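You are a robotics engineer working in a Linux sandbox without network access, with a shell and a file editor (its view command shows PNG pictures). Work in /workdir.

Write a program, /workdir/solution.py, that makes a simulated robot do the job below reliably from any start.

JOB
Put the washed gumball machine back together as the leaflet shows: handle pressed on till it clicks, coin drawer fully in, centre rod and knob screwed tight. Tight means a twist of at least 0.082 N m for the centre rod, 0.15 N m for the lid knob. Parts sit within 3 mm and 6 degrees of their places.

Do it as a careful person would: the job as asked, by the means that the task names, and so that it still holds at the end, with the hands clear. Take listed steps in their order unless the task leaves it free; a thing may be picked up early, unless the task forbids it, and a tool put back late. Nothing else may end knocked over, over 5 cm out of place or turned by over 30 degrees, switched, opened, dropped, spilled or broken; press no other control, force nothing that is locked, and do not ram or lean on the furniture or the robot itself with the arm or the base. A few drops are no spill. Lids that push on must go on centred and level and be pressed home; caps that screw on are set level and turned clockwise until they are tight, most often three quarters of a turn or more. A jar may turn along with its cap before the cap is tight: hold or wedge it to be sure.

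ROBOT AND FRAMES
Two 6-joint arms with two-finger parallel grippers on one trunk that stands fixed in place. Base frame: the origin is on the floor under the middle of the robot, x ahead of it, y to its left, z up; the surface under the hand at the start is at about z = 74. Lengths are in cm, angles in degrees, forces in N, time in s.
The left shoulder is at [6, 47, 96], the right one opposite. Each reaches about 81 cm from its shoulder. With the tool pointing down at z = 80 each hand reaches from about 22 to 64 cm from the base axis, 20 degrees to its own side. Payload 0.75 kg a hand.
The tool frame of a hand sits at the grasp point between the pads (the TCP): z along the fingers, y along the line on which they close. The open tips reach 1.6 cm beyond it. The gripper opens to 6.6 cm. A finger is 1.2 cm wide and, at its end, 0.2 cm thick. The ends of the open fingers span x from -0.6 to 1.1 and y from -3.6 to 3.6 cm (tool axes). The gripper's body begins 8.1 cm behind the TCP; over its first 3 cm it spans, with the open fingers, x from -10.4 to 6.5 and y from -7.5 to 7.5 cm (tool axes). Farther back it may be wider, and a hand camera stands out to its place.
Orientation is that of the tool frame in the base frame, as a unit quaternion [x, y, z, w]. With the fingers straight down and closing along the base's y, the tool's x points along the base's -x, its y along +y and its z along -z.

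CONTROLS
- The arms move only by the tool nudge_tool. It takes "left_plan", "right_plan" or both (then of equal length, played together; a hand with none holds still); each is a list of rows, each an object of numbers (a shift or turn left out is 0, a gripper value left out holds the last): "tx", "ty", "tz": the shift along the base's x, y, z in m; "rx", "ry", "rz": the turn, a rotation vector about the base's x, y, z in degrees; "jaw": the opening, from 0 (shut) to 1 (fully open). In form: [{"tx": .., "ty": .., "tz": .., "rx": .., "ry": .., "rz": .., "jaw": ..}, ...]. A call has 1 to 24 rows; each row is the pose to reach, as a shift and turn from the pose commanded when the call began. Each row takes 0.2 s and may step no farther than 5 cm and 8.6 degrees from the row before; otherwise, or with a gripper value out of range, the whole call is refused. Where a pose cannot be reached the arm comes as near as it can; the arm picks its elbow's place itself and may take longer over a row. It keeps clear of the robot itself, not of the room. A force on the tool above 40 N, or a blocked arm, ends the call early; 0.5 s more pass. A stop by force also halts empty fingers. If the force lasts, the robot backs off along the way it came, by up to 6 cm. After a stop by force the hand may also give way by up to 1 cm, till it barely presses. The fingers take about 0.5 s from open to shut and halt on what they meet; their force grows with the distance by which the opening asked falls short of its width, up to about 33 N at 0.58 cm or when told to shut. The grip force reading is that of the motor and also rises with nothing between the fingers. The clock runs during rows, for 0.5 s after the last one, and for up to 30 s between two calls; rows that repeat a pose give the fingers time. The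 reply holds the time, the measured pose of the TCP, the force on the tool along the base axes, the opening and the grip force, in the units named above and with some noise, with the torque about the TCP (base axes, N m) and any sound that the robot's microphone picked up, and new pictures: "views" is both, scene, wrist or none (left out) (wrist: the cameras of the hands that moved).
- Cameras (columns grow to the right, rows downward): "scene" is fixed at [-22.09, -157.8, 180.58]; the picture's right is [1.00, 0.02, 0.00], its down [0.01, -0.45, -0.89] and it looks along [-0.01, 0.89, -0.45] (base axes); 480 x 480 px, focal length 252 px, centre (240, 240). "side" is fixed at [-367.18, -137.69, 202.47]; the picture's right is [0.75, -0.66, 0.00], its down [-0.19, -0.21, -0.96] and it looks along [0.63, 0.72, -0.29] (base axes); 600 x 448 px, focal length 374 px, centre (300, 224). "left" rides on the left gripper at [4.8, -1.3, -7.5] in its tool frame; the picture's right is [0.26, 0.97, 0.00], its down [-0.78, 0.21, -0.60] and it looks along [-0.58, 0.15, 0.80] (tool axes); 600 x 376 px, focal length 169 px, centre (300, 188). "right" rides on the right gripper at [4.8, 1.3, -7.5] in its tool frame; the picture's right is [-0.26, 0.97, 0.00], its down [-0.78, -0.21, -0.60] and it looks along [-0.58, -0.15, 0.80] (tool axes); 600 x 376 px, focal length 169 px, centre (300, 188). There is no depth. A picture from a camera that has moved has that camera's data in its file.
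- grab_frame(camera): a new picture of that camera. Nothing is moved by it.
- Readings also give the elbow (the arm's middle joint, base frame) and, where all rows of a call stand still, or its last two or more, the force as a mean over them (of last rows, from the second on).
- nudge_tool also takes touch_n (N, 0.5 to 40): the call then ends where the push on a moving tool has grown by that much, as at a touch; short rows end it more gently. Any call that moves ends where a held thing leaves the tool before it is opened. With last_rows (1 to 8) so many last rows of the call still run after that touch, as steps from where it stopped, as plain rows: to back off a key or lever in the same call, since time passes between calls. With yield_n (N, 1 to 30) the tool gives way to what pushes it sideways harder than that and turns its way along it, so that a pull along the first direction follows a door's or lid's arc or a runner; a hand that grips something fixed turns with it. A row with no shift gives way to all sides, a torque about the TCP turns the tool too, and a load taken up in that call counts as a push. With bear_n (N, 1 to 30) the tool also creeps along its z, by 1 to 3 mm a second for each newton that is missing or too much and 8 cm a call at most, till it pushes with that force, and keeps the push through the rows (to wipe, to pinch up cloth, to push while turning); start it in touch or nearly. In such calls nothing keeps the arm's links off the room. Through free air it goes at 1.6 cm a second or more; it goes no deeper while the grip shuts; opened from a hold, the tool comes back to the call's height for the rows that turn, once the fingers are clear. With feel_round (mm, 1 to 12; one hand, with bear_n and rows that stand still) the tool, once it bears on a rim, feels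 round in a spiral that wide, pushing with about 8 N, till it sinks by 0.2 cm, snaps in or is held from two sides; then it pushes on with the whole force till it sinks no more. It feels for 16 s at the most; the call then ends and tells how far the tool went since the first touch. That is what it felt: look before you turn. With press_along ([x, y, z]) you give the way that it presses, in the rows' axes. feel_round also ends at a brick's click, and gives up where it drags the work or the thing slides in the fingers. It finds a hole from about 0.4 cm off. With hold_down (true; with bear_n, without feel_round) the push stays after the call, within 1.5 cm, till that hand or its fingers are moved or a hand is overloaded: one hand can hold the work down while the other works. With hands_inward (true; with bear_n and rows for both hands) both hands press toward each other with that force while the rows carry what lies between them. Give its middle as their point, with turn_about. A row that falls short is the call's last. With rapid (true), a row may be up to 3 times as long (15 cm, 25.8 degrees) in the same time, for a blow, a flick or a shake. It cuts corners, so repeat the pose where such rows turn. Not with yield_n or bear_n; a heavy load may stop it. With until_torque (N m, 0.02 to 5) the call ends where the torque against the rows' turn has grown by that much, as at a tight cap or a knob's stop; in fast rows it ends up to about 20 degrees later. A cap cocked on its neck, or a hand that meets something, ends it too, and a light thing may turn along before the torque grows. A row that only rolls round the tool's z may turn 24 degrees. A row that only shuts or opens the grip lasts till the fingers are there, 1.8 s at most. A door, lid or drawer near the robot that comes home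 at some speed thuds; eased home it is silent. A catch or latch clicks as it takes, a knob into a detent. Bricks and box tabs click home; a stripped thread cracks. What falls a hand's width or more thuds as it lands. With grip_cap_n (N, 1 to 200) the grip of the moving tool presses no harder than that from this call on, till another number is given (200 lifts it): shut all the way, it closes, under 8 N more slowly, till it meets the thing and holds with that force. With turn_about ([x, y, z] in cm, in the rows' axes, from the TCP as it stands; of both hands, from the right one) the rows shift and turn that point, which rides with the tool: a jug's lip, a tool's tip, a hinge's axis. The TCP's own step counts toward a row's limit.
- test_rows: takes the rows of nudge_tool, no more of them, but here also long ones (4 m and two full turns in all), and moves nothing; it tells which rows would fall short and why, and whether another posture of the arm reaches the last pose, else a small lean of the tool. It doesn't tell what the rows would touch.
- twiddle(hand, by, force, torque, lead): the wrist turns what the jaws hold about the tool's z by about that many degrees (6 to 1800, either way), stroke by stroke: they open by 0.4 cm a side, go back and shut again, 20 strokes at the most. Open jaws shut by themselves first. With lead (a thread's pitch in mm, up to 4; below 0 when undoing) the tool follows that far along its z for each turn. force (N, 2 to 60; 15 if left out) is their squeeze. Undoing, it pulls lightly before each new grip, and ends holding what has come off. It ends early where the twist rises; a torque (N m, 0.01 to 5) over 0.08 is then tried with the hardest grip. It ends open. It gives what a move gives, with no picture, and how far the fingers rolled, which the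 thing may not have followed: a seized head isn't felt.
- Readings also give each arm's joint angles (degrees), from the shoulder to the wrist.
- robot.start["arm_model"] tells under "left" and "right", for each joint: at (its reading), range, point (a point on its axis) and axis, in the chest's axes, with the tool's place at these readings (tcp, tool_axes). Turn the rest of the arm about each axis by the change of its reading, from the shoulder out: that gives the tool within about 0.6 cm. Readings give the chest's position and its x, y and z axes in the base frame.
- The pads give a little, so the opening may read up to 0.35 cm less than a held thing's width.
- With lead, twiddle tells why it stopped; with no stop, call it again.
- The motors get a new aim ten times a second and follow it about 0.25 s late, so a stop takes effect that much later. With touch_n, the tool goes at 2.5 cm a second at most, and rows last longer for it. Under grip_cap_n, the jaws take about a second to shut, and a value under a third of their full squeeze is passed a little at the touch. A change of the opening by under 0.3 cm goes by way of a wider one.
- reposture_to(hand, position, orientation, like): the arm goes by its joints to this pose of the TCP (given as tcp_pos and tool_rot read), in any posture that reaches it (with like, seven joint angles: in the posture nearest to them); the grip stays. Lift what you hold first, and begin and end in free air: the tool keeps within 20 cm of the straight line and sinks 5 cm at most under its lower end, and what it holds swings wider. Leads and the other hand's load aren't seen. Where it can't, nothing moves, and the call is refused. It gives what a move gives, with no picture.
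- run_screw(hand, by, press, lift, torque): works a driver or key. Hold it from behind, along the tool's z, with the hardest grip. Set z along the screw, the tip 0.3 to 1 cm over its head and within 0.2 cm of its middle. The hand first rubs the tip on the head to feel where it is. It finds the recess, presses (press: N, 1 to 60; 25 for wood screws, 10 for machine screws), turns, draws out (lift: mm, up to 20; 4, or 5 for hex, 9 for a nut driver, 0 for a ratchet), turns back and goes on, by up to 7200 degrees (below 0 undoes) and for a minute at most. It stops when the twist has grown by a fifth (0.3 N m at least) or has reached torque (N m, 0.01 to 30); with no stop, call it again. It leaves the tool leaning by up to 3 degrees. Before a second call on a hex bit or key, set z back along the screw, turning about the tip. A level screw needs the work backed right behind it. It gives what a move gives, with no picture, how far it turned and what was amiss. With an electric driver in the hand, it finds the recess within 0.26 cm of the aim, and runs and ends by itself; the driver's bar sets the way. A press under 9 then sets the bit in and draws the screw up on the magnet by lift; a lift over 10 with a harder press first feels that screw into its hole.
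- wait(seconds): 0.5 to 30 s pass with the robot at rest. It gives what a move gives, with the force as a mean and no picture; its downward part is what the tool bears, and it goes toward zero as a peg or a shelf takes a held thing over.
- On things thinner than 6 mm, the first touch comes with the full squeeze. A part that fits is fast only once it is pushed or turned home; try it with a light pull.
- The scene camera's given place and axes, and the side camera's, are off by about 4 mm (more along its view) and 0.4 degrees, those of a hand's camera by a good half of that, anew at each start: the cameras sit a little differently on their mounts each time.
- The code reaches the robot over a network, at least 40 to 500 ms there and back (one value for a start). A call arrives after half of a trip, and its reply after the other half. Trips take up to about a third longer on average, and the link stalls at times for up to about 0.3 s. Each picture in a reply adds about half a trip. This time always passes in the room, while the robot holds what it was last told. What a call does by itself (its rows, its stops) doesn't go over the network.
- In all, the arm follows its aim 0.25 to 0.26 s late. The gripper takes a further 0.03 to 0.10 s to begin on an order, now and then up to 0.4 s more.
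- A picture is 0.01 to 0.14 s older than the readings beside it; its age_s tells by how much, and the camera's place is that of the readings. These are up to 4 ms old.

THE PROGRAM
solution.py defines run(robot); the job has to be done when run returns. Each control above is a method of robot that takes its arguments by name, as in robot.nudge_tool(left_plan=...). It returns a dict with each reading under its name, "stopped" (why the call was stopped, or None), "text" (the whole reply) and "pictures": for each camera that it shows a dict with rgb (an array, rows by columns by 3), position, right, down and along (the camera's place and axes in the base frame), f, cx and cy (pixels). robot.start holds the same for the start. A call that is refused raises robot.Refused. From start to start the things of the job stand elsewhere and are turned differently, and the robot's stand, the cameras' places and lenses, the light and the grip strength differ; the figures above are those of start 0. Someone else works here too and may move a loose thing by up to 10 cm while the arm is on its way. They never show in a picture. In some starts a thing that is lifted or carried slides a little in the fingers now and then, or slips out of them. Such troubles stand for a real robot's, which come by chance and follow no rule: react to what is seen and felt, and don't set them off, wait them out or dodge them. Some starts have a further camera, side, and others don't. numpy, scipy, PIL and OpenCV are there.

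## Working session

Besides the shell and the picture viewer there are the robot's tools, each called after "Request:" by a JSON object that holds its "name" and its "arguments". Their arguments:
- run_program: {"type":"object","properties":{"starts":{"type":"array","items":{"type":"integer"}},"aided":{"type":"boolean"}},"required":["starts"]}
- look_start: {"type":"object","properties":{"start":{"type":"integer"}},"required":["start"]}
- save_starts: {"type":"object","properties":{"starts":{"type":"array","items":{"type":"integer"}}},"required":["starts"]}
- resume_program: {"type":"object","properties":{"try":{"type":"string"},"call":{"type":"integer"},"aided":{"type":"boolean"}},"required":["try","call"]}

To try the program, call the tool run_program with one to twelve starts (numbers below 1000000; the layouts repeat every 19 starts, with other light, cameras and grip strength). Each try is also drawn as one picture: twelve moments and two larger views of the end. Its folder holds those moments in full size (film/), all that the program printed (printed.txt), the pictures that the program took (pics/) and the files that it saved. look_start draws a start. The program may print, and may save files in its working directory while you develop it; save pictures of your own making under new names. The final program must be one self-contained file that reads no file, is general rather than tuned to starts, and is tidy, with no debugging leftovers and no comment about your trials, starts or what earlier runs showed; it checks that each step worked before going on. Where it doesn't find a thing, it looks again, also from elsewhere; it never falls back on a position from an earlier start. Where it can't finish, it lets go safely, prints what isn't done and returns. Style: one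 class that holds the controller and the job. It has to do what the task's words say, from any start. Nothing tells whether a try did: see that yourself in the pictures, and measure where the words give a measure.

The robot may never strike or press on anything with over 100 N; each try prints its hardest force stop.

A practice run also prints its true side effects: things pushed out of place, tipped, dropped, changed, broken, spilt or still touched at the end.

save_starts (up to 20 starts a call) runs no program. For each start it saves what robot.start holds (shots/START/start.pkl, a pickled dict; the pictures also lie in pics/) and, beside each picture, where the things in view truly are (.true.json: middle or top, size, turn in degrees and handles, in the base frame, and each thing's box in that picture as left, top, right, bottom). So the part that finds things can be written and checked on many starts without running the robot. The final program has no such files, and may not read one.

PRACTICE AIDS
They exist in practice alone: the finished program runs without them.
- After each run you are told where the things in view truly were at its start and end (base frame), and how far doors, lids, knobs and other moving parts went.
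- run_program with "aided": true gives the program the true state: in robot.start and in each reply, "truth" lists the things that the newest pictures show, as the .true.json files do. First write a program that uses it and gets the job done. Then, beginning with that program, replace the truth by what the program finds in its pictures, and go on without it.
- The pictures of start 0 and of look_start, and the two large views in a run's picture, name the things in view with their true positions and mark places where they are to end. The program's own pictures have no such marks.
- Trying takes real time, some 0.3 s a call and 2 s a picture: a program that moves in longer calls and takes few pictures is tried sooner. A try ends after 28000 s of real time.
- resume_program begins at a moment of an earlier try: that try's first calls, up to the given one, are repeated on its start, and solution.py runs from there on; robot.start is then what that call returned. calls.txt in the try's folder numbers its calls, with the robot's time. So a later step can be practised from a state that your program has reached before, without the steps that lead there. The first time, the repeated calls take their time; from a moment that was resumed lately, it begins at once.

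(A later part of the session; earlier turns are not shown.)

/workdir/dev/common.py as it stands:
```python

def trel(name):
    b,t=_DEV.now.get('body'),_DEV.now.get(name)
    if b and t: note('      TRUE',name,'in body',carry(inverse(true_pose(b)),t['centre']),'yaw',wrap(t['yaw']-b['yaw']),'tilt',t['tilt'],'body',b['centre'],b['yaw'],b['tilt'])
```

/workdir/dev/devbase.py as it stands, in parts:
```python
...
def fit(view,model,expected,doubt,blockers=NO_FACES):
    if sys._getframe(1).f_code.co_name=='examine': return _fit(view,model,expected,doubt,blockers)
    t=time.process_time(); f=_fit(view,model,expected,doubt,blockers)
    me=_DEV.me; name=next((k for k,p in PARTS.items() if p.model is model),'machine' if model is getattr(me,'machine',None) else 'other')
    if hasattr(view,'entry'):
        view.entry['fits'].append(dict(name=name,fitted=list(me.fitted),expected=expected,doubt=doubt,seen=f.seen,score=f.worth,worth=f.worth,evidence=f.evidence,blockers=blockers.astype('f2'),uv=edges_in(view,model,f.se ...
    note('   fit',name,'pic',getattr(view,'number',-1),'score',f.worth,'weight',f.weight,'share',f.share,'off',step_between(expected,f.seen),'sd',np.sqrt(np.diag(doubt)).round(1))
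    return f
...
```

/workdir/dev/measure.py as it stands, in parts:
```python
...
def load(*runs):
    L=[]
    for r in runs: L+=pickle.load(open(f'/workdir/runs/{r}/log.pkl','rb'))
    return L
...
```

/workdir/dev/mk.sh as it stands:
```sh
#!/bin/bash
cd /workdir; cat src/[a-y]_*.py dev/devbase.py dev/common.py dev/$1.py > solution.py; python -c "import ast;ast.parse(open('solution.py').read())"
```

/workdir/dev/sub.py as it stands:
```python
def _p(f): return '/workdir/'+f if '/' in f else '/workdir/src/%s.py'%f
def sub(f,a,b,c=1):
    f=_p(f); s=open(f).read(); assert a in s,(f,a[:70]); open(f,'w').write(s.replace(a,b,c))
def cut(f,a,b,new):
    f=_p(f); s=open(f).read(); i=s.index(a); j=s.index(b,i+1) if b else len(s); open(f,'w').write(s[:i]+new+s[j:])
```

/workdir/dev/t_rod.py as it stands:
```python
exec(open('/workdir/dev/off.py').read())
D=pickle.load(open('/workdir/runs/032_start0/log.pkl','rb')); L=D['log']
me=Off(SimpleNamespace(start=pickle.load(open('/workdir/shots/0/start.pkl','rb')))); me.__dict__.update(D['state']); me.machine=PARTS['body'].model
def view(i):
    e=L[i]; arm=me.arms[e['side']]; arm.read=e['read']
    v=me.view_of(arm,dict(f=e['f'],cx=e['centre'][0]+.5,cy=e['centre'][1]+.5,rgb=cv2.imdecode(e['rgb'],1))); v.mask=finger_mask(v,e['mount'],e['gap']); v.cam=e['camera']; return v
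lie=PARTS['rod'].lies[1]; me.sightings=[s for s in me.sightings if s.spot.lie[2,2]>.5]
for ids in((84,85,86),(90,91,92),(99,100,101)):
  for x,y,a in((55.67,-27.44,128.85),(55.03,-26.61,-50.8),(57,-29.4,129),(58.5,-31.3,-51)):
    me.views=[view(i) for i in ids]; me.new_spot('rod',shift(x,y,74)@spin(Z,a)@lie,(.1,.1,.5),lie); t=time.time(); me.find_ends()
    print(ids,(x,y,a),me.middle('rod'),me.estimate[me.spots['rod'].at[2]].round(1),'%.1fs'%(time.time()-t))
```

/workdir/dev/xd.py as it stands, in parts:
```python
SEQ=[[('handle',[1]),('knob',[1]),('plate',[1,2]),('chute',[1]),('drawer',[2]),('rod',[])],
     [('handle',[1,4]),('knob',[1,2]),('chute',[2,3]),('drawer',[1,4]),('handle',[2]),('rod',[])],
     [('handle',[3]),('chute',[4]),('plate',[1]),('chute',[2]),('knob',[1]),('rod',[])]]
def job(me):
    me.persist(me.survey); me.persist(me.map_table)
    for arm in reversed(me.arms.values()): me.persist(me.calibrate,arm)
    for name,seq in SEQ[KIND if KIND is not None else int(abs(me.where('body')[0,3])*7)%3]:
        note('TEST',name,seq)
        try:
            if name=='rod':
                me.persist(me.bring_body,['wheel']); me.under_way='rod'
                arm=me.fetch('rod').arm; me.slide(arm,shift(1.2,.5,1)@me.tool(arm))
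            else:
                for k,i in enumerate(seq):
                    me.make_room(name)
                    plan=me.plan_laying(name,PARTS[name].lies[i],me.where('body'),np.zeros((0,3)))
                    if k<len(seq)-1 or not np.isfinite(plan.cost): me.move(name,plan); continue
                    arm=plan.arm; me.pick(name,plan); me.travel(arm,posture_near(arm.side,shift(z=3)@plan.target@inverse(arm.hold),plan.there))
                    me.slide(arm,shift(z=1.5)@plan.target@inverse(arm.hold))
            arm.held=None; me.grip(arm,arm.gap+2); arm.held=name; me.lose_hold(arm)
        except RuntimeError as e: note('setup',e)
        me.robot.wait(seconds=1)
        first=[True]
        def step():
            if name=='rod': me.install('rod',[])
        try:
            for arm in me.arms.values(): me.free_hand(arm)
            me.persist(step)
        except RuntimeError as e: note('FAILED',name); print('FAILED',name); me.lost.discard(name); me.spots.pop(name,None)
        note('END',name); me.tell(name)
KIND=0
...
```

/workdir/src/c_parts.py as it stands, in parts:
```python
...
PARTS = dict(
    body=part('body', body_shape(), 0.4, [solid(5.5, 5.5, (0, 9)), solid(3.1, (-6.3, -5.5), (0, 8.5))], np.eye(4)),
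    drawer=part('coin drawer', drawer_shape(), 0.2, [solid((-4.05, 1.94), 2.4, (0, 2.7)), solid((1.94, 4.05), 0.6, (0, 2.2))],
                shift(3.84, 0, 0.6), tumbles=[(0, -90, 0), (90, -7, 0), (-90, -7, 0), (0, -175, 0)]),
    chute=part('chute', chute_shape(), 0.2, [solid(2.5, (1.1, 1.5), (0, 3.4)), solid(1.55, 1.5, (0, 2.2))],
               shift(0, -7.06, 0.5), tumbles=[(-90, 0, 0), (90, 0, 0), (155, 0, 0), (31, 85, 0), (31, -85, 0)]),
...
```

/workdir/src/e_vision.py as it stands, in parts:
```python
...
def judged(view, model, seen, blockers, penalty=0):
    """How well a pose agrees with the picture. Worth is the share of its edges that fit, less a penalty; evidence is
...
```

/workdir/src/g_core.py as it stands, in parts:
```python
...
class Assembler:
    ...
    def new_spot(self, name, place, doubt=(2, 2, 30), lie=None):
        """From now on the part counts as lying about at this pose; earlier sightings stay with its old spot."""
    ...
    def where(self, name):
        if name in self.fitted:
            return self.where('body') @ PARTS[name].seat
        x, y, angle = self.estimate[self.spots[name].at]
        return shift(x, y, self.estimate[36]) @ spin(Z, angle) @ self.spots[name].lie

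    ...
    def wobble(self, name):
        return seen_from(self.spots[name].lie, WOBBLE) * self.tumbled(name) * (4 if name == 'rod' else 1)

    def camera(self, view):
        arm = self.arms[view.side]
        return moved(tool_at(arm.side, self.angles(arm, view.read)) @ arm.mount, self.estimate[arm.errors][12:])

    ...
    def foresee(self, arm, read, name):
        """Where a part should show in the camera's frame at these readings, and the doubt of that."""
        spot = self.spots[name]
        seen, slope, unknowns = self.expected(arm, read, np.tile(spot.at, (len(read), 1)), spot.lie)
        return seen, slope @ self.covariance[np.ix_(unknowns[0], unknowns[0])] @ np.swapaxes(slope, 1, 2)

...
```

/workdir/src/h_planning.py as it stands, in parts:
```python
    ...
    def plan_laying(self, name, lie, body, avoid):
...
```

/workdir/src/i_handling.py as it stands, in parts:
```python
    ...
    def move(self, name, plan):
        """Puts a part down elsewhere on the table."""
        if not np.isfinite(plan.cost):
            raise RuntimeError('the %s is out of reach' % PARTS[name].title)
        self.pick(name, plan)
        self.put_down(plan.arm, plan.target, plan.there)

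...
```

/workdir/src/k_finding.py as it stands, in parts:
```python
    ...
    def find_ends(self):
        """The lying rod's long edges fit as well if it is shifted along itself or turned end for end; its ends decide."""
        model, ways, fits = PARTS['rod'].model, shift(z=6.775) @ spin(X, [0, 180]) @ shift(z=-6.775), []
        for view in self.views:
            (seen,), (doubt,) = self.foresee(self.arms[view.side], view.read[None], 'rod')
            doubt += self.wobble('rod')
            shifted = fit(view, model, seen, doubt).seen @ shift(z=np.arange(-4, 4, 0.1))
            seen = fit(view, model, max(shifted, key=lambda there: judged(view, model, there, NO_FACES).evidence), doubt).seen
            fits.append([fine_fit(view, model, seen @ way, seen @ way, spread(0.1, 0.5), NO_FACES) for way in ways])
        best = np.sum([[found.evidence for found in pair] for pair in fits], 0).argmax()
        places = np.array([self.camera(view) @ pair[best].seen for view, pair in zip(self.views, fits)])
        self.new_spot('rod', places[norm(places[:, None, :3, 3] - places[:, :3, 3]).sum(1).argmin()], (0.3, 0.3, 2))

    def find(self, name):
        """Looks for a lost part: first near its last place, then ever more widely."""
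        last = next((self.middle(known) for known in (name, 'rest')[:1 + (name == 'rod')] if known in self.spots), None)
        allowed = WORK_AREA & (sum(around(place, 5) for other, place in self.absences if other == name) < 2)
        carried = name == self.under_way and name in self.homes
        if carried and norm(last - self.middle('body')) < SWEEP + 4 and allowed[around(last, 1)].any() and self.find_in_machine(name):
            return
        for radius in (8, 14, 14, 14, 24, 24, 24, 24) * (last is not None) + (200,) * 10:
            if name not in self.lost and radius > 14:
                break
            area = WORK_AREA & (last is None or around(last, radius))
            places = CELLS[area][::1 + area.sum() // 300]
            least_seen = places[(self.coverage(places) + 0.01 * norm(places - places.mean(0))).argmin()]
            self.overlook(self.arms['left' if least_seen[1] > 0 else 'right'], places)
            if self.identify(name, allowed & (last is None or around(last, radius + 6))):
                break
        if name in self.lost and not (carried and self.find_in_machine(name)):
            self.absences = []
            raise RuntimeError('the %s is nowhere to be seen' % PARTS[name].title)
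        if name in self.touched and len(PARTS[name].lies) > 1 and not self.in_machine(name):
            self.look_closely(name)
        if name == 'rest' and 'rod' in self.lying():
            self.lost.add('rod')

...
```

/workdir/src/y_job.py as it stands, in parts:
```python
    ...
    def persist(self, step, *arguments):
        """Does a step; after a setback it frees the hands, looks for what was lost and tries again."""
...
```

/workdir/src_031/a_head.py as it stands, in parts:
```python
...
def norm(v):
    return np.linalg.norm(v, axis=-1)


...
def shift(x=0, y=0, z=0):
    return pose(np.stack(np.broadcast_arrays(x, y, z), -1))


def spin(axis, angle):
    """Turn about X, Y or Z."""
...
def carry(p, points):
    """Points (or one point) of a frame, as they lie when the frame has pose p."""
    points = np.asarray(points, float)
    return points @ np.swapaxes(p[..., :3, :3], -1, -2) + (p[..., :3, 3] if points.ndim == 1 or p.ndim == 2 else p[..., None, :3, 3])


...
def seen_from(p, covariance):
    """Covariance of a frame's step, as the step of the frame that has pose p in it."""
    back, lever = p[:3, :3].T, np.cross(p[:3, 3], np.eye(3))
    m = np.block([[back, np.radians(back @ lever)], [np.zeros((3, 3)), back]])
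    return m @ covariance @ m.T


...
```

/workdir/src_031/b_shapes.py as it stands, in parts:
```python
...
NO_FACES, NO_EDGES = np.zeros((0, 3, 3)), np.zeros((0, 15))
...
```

```bash
cd /workdir && export OMP_NUM_THREADS=1; cat > /tmp/e.py <<'E'
exec(open('/workdir/dev/sub.py').read())
cut('k_finding',"            shifted = fit(view","        best = np.sum","""            shifted = fit(view, model, seen, doubt).seen @ shift(z=np.arange(-4, 4, 0.1))
            seen = max(shifted, key=lambda there: judged(view, model, there, NO_FACES).evidence)
            fits.append([fit(view, model, seen @ way, seen_from(way, doubt)) for way in ways])
""")
E
python /tmp/e.py; sed -i 's/^        best = np.sum(\[\[found.evidence/        print(np.array([[found.evidence for found in pair] for pair in fits]) @ (1,-1))\n&/' src/k_finding.py; python dev/t_rod.py | paste - -; sed -i '/^        print(np.array(\[\[found/d' src/k_finding.py
```

```text
[-1.84 -2.73 -1.21]	(84, 85, 86) (55.67, -27.44, 128.85) [ 57.14 -29.4   74.  ] -51.4 1.8s
[2.48 2.85 0.85]	(84, 85, 86) (55.03, -26.61, -50.8) [ 57.14 -29.39  74.  ] -51.4 1.4s
[-2.73 -1.12 -1.49]	(84, 85, 86) (57, -29.4, 129) [ 57.13 -29.41  74.  ] -52.6 1.6s
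[0.04 0.84 2.04]	(84, 85, 86) (58.5, -31.3, -51) [ 57.15 -29.47  74.  ] -51.4 1.6s
[-1.3  -0.47 -2.45]	(90, 91, 92) (55.67, -27.44, 128.85) [ 57.17 -29.3   74.  ] -51.3 1.4s
[-0.61  0.47  2.6 ]	(90, 91, 92) (55.03, -26.61, -50.8) [ 57.19 -29.32  74.  ] -49.9 1.9s
[-0.15 -4.38 -1.39]	(90, 91, 92) (57, -29.4, 129) [ 57.22 -29.47  74.  ] -51.1 1.6s
[ 2.45 -0.06 -3.35]	(90, 91, 92) (58.5, -31.3, -51) [ 56.91 -29.07  74.  ] 129.0 1.5s
[-1.36 -1.06 -4.4 ]	(99, 100, 101) (55.67, -27.44, 128.85) [ 57.15 -29.29  74.  ] -51.3 1.6s
[3.54 1.41 2.81]	(99, 100, 101) (55.03, -26.61, -50.8) [ 57.15 -29.29  74.  ] -51.3 1.4s
[-3.92 -3.89 -4.05]	(99, 100, 101) (57, -29.4, 129) [ 57.15 -29.29  74.  ] -51.3 1.6s
[3.46 0.18 0.17]	(99, 100, 101) (58.5, -31.3, -51) [ 57.21 -29.22  74.  ] -51.5 1.7s
```

```bash
cd /workdir && export OMP_NUM_THREADS=1; cat > /tmp/e.py <<'E'
exec(open('/workdir/dev/sub.py').read())
cut('k_finding',"        model, ways, fits = PARTS","    def find(","""        model, flip, places, lead = PARTS['rod'].model, shift(z=6.775) @ spin(X, 180) @ shift(z=-6.775), [], 0
        for view in self.views:
            def evidence(seen):
                return judged(view, model, seen, NO_FACES).evidence

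            (seen,), (doubt,) = self.foresee(self.arms[view.side], view.read[None], 'rod')
            doubt += self.wobble('rod')
            seen = max(fit(view, model, seen, doubt).seen @ shift(z=np.arange(-4, 4, 0.1)), key=evidence)
            for seen in (fit(view, model, seen, doubt).seen, fit(view, model, seen @ flip, seen_from(flip, doubt)).seen @ flip):
                print(round(evidence(seen @ flip) - evidence(seen),1),end=' ')
                lead += evidence(seen @ flip) - evidence(seen)
                places.append(self.camera(view) @ seen)
        middles = carry(np.array(places), 7 * Z)
        place = places[norm(middles[:, None] - middles).sum(1).argmin()]
        self.new_spot('rod', place @ flip if lead > 0 else place, (0.3, 0.3, 2))

""")
E
python /tmp/e.py; python dev/t_rod.py; sed -i '/print(round(evidence/d' src/k_finding.py
```

```text
-0.0 2.8 2.2 2.4 0.2 2.1 (84, 85, 86) (55.67, -27.44, 128.85) [ 57.21 -29.39  74.  ] -50.5 2.0s
-2.7 -0.3 -2.5 -2.5 -2.1 -0.1 (84, 85, 86) (55.03, -26.61, -50.8) [ 57.14 -29.39  74.  ] -51.4 1.7s
-1.6 2.6 0.9 1.9 0.4 1.8 (84, 85, 86) (57, -29.4, 129) [ 57.13 -29.41  74.  ] -52.6 1.5s
-2.3 0.0 -2.3 -1.1 -2.1 -0.2 (84, 85, 86) (58.5, -31.3, -51) [ 57.15 -29.47  74.  ] -51.4 1.8s
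-0.4 0.5 -0.1 1.2 -0.1 2.5 (90, 91, 92) (55.67, -27.44, 128.85) [ 57.17 -29.3   74.  ] -51.3 1.8s
-2.1 1.1 -1.2 0.2 -2.6 1.9 (90, 91, 92) (55.03, -26.61, -50.8) [ 57.18 -29.32  74.  ] -50.3 2.3s
-0.7 2.9 -2.5 1.1 1.1 1.6 (90, 91, 92) (57, -29.4, 129) [ 57.18 -29.3   74.  ] -51.2 2.1s
-2.5 0.9 -0.7 0.1 -0.5 -0.8 (90, 91, 92) (58.5, -31.3, -51) [ 57.19 -29.31  74.  ] -51.1 1.8s
-0.2 0.2 1.1 1.2 -2.3 1.8 (99, 100, 101) (55.67, -27.44, 128.85) [ 57.18 -29.32  74.  ] -51.4 1.6s
-3.8 -3.2 -1.2 -1.2 -1.8 0.6 (99, 100, 101) (55.03, -26.61, -50.8) [ 57.15 -29.29  74.  ] -51.3 1.5s
3.5 3.8 -2.9 1.2 -1.6 1.8 (99, 100, 101) (57, -29.4, 129) [ 57.19 -29.33  74.  ] -51.4 1.6s
-3.8 -3.4 -0.9 -0.3 -2.7 3.2 (99, 100, 101) (58.5, -31.3, -51) [ 57.18 -29.42  74.  ] -51.1 1.8s
```

```bash
cd /workdir && export OMP_NUM_THREADS=1; cat > /tmp/e.py <<'E'
exec(open('/workdir/dev/sub.py').read())
sub('dev/xd.py',"SEQ[KIND if KIND is not None else int(abs(me.where('body')[0,3])*7)%3]","SEQ[int(round(me.robot.start['left_tcp_pos'][0]*100))%3]")
sub('dev/xd.py',"""                    if k<len(seq)-1 or""","""                    for _ in range(2):
                        if not np.isfinite(plan.cost):
                            me.move(name,me.plan_laying(name,me.spots[name].lie,me.where('body'),np.array([[70,0,30.]]))); plan=me.plan_laying(name,PARTS[name].lies[i],me.where('body'),np.zeros((0,3)))
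                    if k<len(seq)-1 or""")
sub('dev/xd.py',"shift(1.2,.5,1)","shift(*me.random.normal(0,1,2),me.random.uniform(0,6))")
sub('dev/xd.py',"    me.persist(me.survey);","    me.random=np.random.default_rng(int(me.robot.start['right_tcp_pos'][0]*100)); me.persist(me.survey);")
sub('dev/xd.py',"[('handle',[1]),('knob',[1]),('plate',[1,2]),('chute',[1]),('drawer',[2]),('rod',[])]","[('handle',[1]),('knob',[1]),('plate',[1,2]),('chute',[1]),('rod',[])]")
sub('dev/xd.py',"[('handle',[1,4]),('knob',[1,2]),('chute',[2,3]),('drawer',[1,4]),('handle',[2]),('rod',[])]","[('handle',[1,4]),('knob',[1,2]),('drawer',[1,4]),('rod',[])]")
sub('dev/xd.py',"[('handle',[3]),('chute',[4]),('plate',[1]),('chute',[2]),('knob',[1]),('rod',[])]","[('handle',[3]),('chute',[4]),('handle',[2]),('chute',[2,3]),('rod',[])]")
E
python /tmp/e.py; dev/mk.sh xd; python -c "
import pickle,glob
for n in range(12): print(n,int(round(pickle.load(open('shots/%d/start.pkl'%n,'rb'))['left_tcp_pos'][0]*100))%3,end='; ')"
```

```text
0 2; 1 0; 2 1; 3 0; 4 2; 5 1; 6 0; 7 0; 8 0; 9 1; 10 1; 11 0; 
```

```bash
cd /workdir && ls && ls src dev | head -80 && wc src/*.py && cat dev/mk.sh && cat dev/xd.py
```

```text
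dev
pics
runs
shots
solution.py
src
src_029
src_031
start0
dev:
base0.py
base1.py
cache.py
calls.py
common.py
devbase.py
ent.py
fake.py
fr.py
kin.py
lib.py
logs.py
m_body.py
m_finger.py
m_finger2.py
m_globe.py
m_globe2.py
m_more.py
m_parts.py
measure.py
mk.sh
moved.py
n.sh
names.py
off.py
pics.py
plantest.py
pp.py
refit.py
sc.sh
show.py
state0.pkl
state1.pkl
state10.pkl
state11.pkl
state12.pkl
state13.pkl
state14.pkl
state15.pkl
state16.pkl
state17.pkl
state18.pkl
state2.pkl
state3.pkl
state4.pkl
state5.pkl
state6.pkl
state7.pkl
state8.pkl
state9.pkl
sub.py
t_find.py
t_globe.py
t_hold.py
t_id.py
t_reach.py
t_rod.py
t_turn.py
truth.py
v_hand.py
x1.py
x10.py
x11.py
x2.py
x3.py
x4.py
x5.py
x6.py
x7.py
x8.py
x9.py
xd.py
xw.py

src:
a_head.py
b_shapes.py
c_parts.py
d_arm.py
   111    456   3346 src/a_head.py
   144   1088   7193 src/b_shapes.py
   147   1031   8191 src/c_parts.py
   144   1016   6929 src/d_arm.py
   249   1760  13477 src/e_vision.py
   123   1130   8657 src/f_holds.py
   498   3364  29236 src/g_core.py
   236   1939  16226 src/h_planning.py
   174    941   9171 src/i_handling.py
   312   1888  16687 src/j_fitting.py
   229   1729  14791 src/k_finding.py
    68    292   3094 src/y_job.py
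  2435  16634 136998 total
#!/bin/bash
cd /workdir; cat src/[a-y]_*.py dev/devbase.py dev/common.py dev/$1.py > solution.py; python -c "import ast;ast.parse(open('solution.py').read())"
SEQ=[[('handle',[1]),('knob',[1]),('plate',[1,2]),('chute',[1]),('rod',[])],
     [('handle',[1,4]),('knob',[1,2]),('drawer',[1,4]),('rod',[])],
     [('handle',[3]),('chute',[4]),('handle',[2]),('chute',[2,3]),('rod',[])]]
def job(me):
    me.random=np.random.default_rng(int(me.robot.start['right_tcp_pos'][0]*100)); me.persist(me.survey); me.persist(me.map_table)
    for arm in reversed(me.arms.values()): me.persist(me.calibrate,arm)
    for name,seq in SEQ[int(round(me.robot.start['left_tcp_pos'][0]*100))%3]:
        note('TEST',name,seq)
        try:
            if name=='rod':
                me.persist(me.bring_body,['wheel']); me.under_way='rod'
                arm=me.fetch('rod').arm; me.slide(arm,shift(*me.random.normal(0,1,2),me.random.uniform(0,6))@me.tool(arm))
            else:
                for k,i in enumerate(seq):
                    me.make_room(name)
                    plan=me.plan_laying(name,PARTS[name].lies[i],me.where('body'),np.zeros((0,3)))
                    for _ in range(2):
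                        if not np.isfinite(plan.cost):
                            me.move(name,me.plan_laying(name,me.spots[name].lie,me.where('body'),np.array([[70,0,30.]]))); plan=me.plan_laying(name,PARTS[name].lies[i],me.where('body'),np.zeros((0,3)))
                    if k<len(seq)-1 or not np.isfinite(plan.cost): me.move(name,plan); continue
                    arm=plan.arm; me.pick(name,plan); me.travel(arm,posture_near(arm.side,shift(z=3)@plan.target@inverse(arm.hold),plan.there))
                    me.slide(arm,shift(z=1.5)@plan.target@inverse(arm.hold))
            arm.held=None; me.grip(arm,arm.gap+2); arm.held=name; me.lose_hold(arm)
        except RuntimeError as e: note('setup',e)
        me.robot.wait(seconds=1)
        first=[True]
        def step():
            if name=='rod': me.install('rod',[])
        try:
            for arm in me.arms.values(): me.free_hand(arm)
            me.persist(step)
        except RuntimeError as e: note('FAILED',name); print('FAILED',name); me.lost.discard(name); me.spots.pop(name,None)
        note('END',name); me.tell(name)
KIND=0
def run(robot): dev_run(robot,job)
```

Request:
{"name": "run_program", "arguments": {"starts": [1,2,4], "aided": true}}

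```text
start 1: the program ran to its end; ended at 1226 s after 498 calls; force stops 0; side effects: none; picture: runs/033_start1/film.png
truly, at the start (base frame, cm): gumball machine body middle [40.5, 5.6, 78.5], turned -139.0 degrees; coin drawer middle [43.8, -11.2, 75.3], turned -169.0 degrees; gumball chute middle [55.4, 6.7, 75.7], turned 26.0 degrees; coin plate middle [29.6, -19.0, 74.8], turned 173.0 degrees; dispensing wheel middle [30.7, 28.6, 75.0], turned 9.0 degrees; baffle plate middle [52.1, -28.1, 74.7], turned 128.0 degrees; globe ring middle [59.6, 44.6, 74.8], turned -105.0 degrees; gumball globe middle [60.3, 19.7, 79.0], turned -74.0 degrees; globe lid middle [44.7, 28.4, 75.1], turned -75.0 degrees; turning handle middle [36.1, -14.9, 75.2], turned 62.0 degrees; centre rod middle [62.7, -7.6, 81.9], turned -98.0 degrees; lid knob middle [35.2, -34.6, 74.9], turned 117.0 degrees
truly, at the end (base frame, cm): gumball machine body middle [40.0, 6.6, 78.5], turned -131.0 degrees; coin drawer middle [43.8, -11.2, 75.3], turned -169.0 degrees; gumball chute middle [34.2, -5.8, 75.7], turned 8.0 degrees; dispensing wheel middle [30.7, 28.6, 75.0], turned 9.0 degrees; baffle plate middle [52.1, -28.1, 74.7], turned 128.0 degrees; globe ring middle [59.6, 44.6, 74.8], turned -105.0 degrees; gumball globe middle [60.3, 19.7, 79.0], turned -74.0 degrees; globe lid middle [44.7, 28.4, 75.1], turned -75.0 degrees; centre rod middle [63.3, -17.0, 74.6], turned 42.0 degrees; leaflet middle [85.1, 11.3, 87.3], turned -89.0 degrees; rod rest middle [62.7, -7.6, 75.5], turned -98.0 degrees
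T1034 the centre rod is out of reach
T1047 the centre rod is out of reach
T1115 the centre rod is out of reach
T1130 the centre rod is out of reach
T1136 the centre rod is out of reach
T1207 the centre rod is out of reach
T1220 the centre rod is out of reach
T1225 the centre rod is out of reach
FAILED rod

start 2: the program ran to its end; ended at 1221 s after 510 calls; force stops 0; side effects: none; picture: runs/033_start2/film.png
truly, at the start (base frame, cm): gumball machine body middle [52.5, -7.6, 78.5], turned 176.0 degrees; coin drawer middle [34.9, -23.4, 75.3], turned -155.0 degrees; gumball chute middle [42.8, 4.5, 75.7], turned 168.0 degrees; coin plate middle [51.6, -34.2, 74.8], turned -101.0 degrees; dispensing wheel middle [38.4, 18.4, 75.0], turned -48.0 degrees; baffle plate middle [65.7, -37.3, 74.7], turned -76.0 degrees; globe ring middle [70.0, 36.7, 74.8], turned -174.0 degrees; gumball globe middle [57.0, 18.3, 79.0], turned 69.0 degrees; globe lid middle [47.9, 40.5, 75.1], turned 68.0 degrees; turning handle middle [44.8, 9.3, 75.2], turned -10.0 degrees; centre rod middle [53.4, -20.3, 81.9], turned -102.0 degrees; lid knob middle [37.5, -5.5, 74.9], turned -42.0 degrees; rod rest middle [53.4, -20.3, 75.5], turned -102.0 degrees
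truly, at the end (base frame, cm): gumball machine body middle [39.5, -7.3, 78.5], turned 172.0 degrees; coin drawer middle [31.8, -33.5, 75.3], turned 69.0 degrees; gumball chute middle [42.8, 4.5, 75.7], turned 168.0 degrees; coin plate middle [51.6, -34.2, 74.8], turned -101.0 degrees; dispensing wheel middle [38.4, 18.4, 75.0], turned -48.0 degrees; baffle plate middle [65.7, -37.3, 74.7], turned -76.0 degrees; globe ring middle [70.0, 36.7, 74.8], turned -174.0 degrees; gumball globe middle [57.0, 18.3, 79.0], turned 69.0 degrees; globe lid middle [47.9, 40.5, 75.1], turned 68.0 degrees; turning handle middle [28.5, -1.6, 75.2], turned -28.0 degrees; centre rod middle [39.4, -7.7, 88.6], turned -127.0 degrees; lid knob middle [36.0, 7.7, 74.9], turned 5.0 degrees; rod rest middle [53.3, -20.3, 75.5], turned -102.0 degrees; folded teal t-shirt middle [42.1, 64.0, 77.1], turned -89.0 degrees

start 4: the program ran to its end; ended at 1038 s after 440 calls; force stops 0; side effects: none; picture: runs/033_start4/film.png
truly, at the start (base frame, cm): gumball machine body middle [27.2, 0.5, 78.5], turned -161.0 degrees; coin drawer middle [33.1, 16.5, 75.3], turned 70.0 degrees; gumball chute middle [44.2, 41.3, 75.7], turned 118.0 degrees; coin plate middle [34.4, -26.1, 74.8], turned 55.0 degrees; dispensing wheel middle [38.9, 55.2, 75.0], turned -83.0 degrees; baffle plate middle [52.8, -27.8, 74.7], turned 163.0 degrees; globe ring middle [65.7, 36.8, 74.8], turned -76.0 degrees; gumball globe middle [48.2, 23.5, 79.0], turned 57.0 degrees; globe lid middle [30.5, 38.3, 75.1], turned -163.0 degrees; turning handle middle [42.7, 2.9, 75.2], turned 167.0 degrees; centre rod middle [40.3, -16.9, 81.9], turned -69.0 degrees; lid knob middle [47.6, -16.9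, 74.9], turned -110.0 degrees; rod rest middle [40.3, -16.9, 75.5], turned -69.0 degrees; leaflet middle [78.4, 6.1, 87.3], turned -86.0 degrees
truly, at the end (base frame, cm): gumball machine body middle [30.2, -2.8, 78.5], turned -176.0 degrees; coin drawer middle [33.1, 16.5, 75.3], turned 70.0 degrees; gumball chute middle [39.9, 26.3, 75.7], turned 131.0 degrees; coin plate middle [34.4, -26.1, 74.8], turned 55.0 degrees; dispensing wheel middle [38.9, 55.2, 75.0], turned -83.0 degrees; baffle plate middle [52.8, -27.8, 74.7], turned 163.0 degrees; globe ring middle [65.7, 36.8, 74.8], turned -76.0 degrees; gumball globe middle [49.0, 13.9, 79.0], turned 18.0 degrees; globe lid middle [30.5, 38.3, 75.1], turned -163.0 degrees; turning handle middle [40.0, 1.9, 75.2], turned -76.0 degrees; centre rod middle [38.7, -7.2, 74.6], turned -136.0 degrees; lid knob middle [47.6, -16.9, 74.9], turned -110.0 degrees; rod rest middle [40.3, -17.1, 75.5], turned -69.0 degrees; leaflet middle [78.4, 6.1, 87.3], turned -86.0 degrees
T889 the centre rod is out of reach
T901 the centre rod is out of reach
T946 the centre rod is out of reach
T960 the centre rod is out of reach
T966 the centre rod is out of reach
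T1020 the centre rod is out of reach
T1032 the centre rod is out of reach
T1037 the centre rod is out of reach
FAILED rod
```

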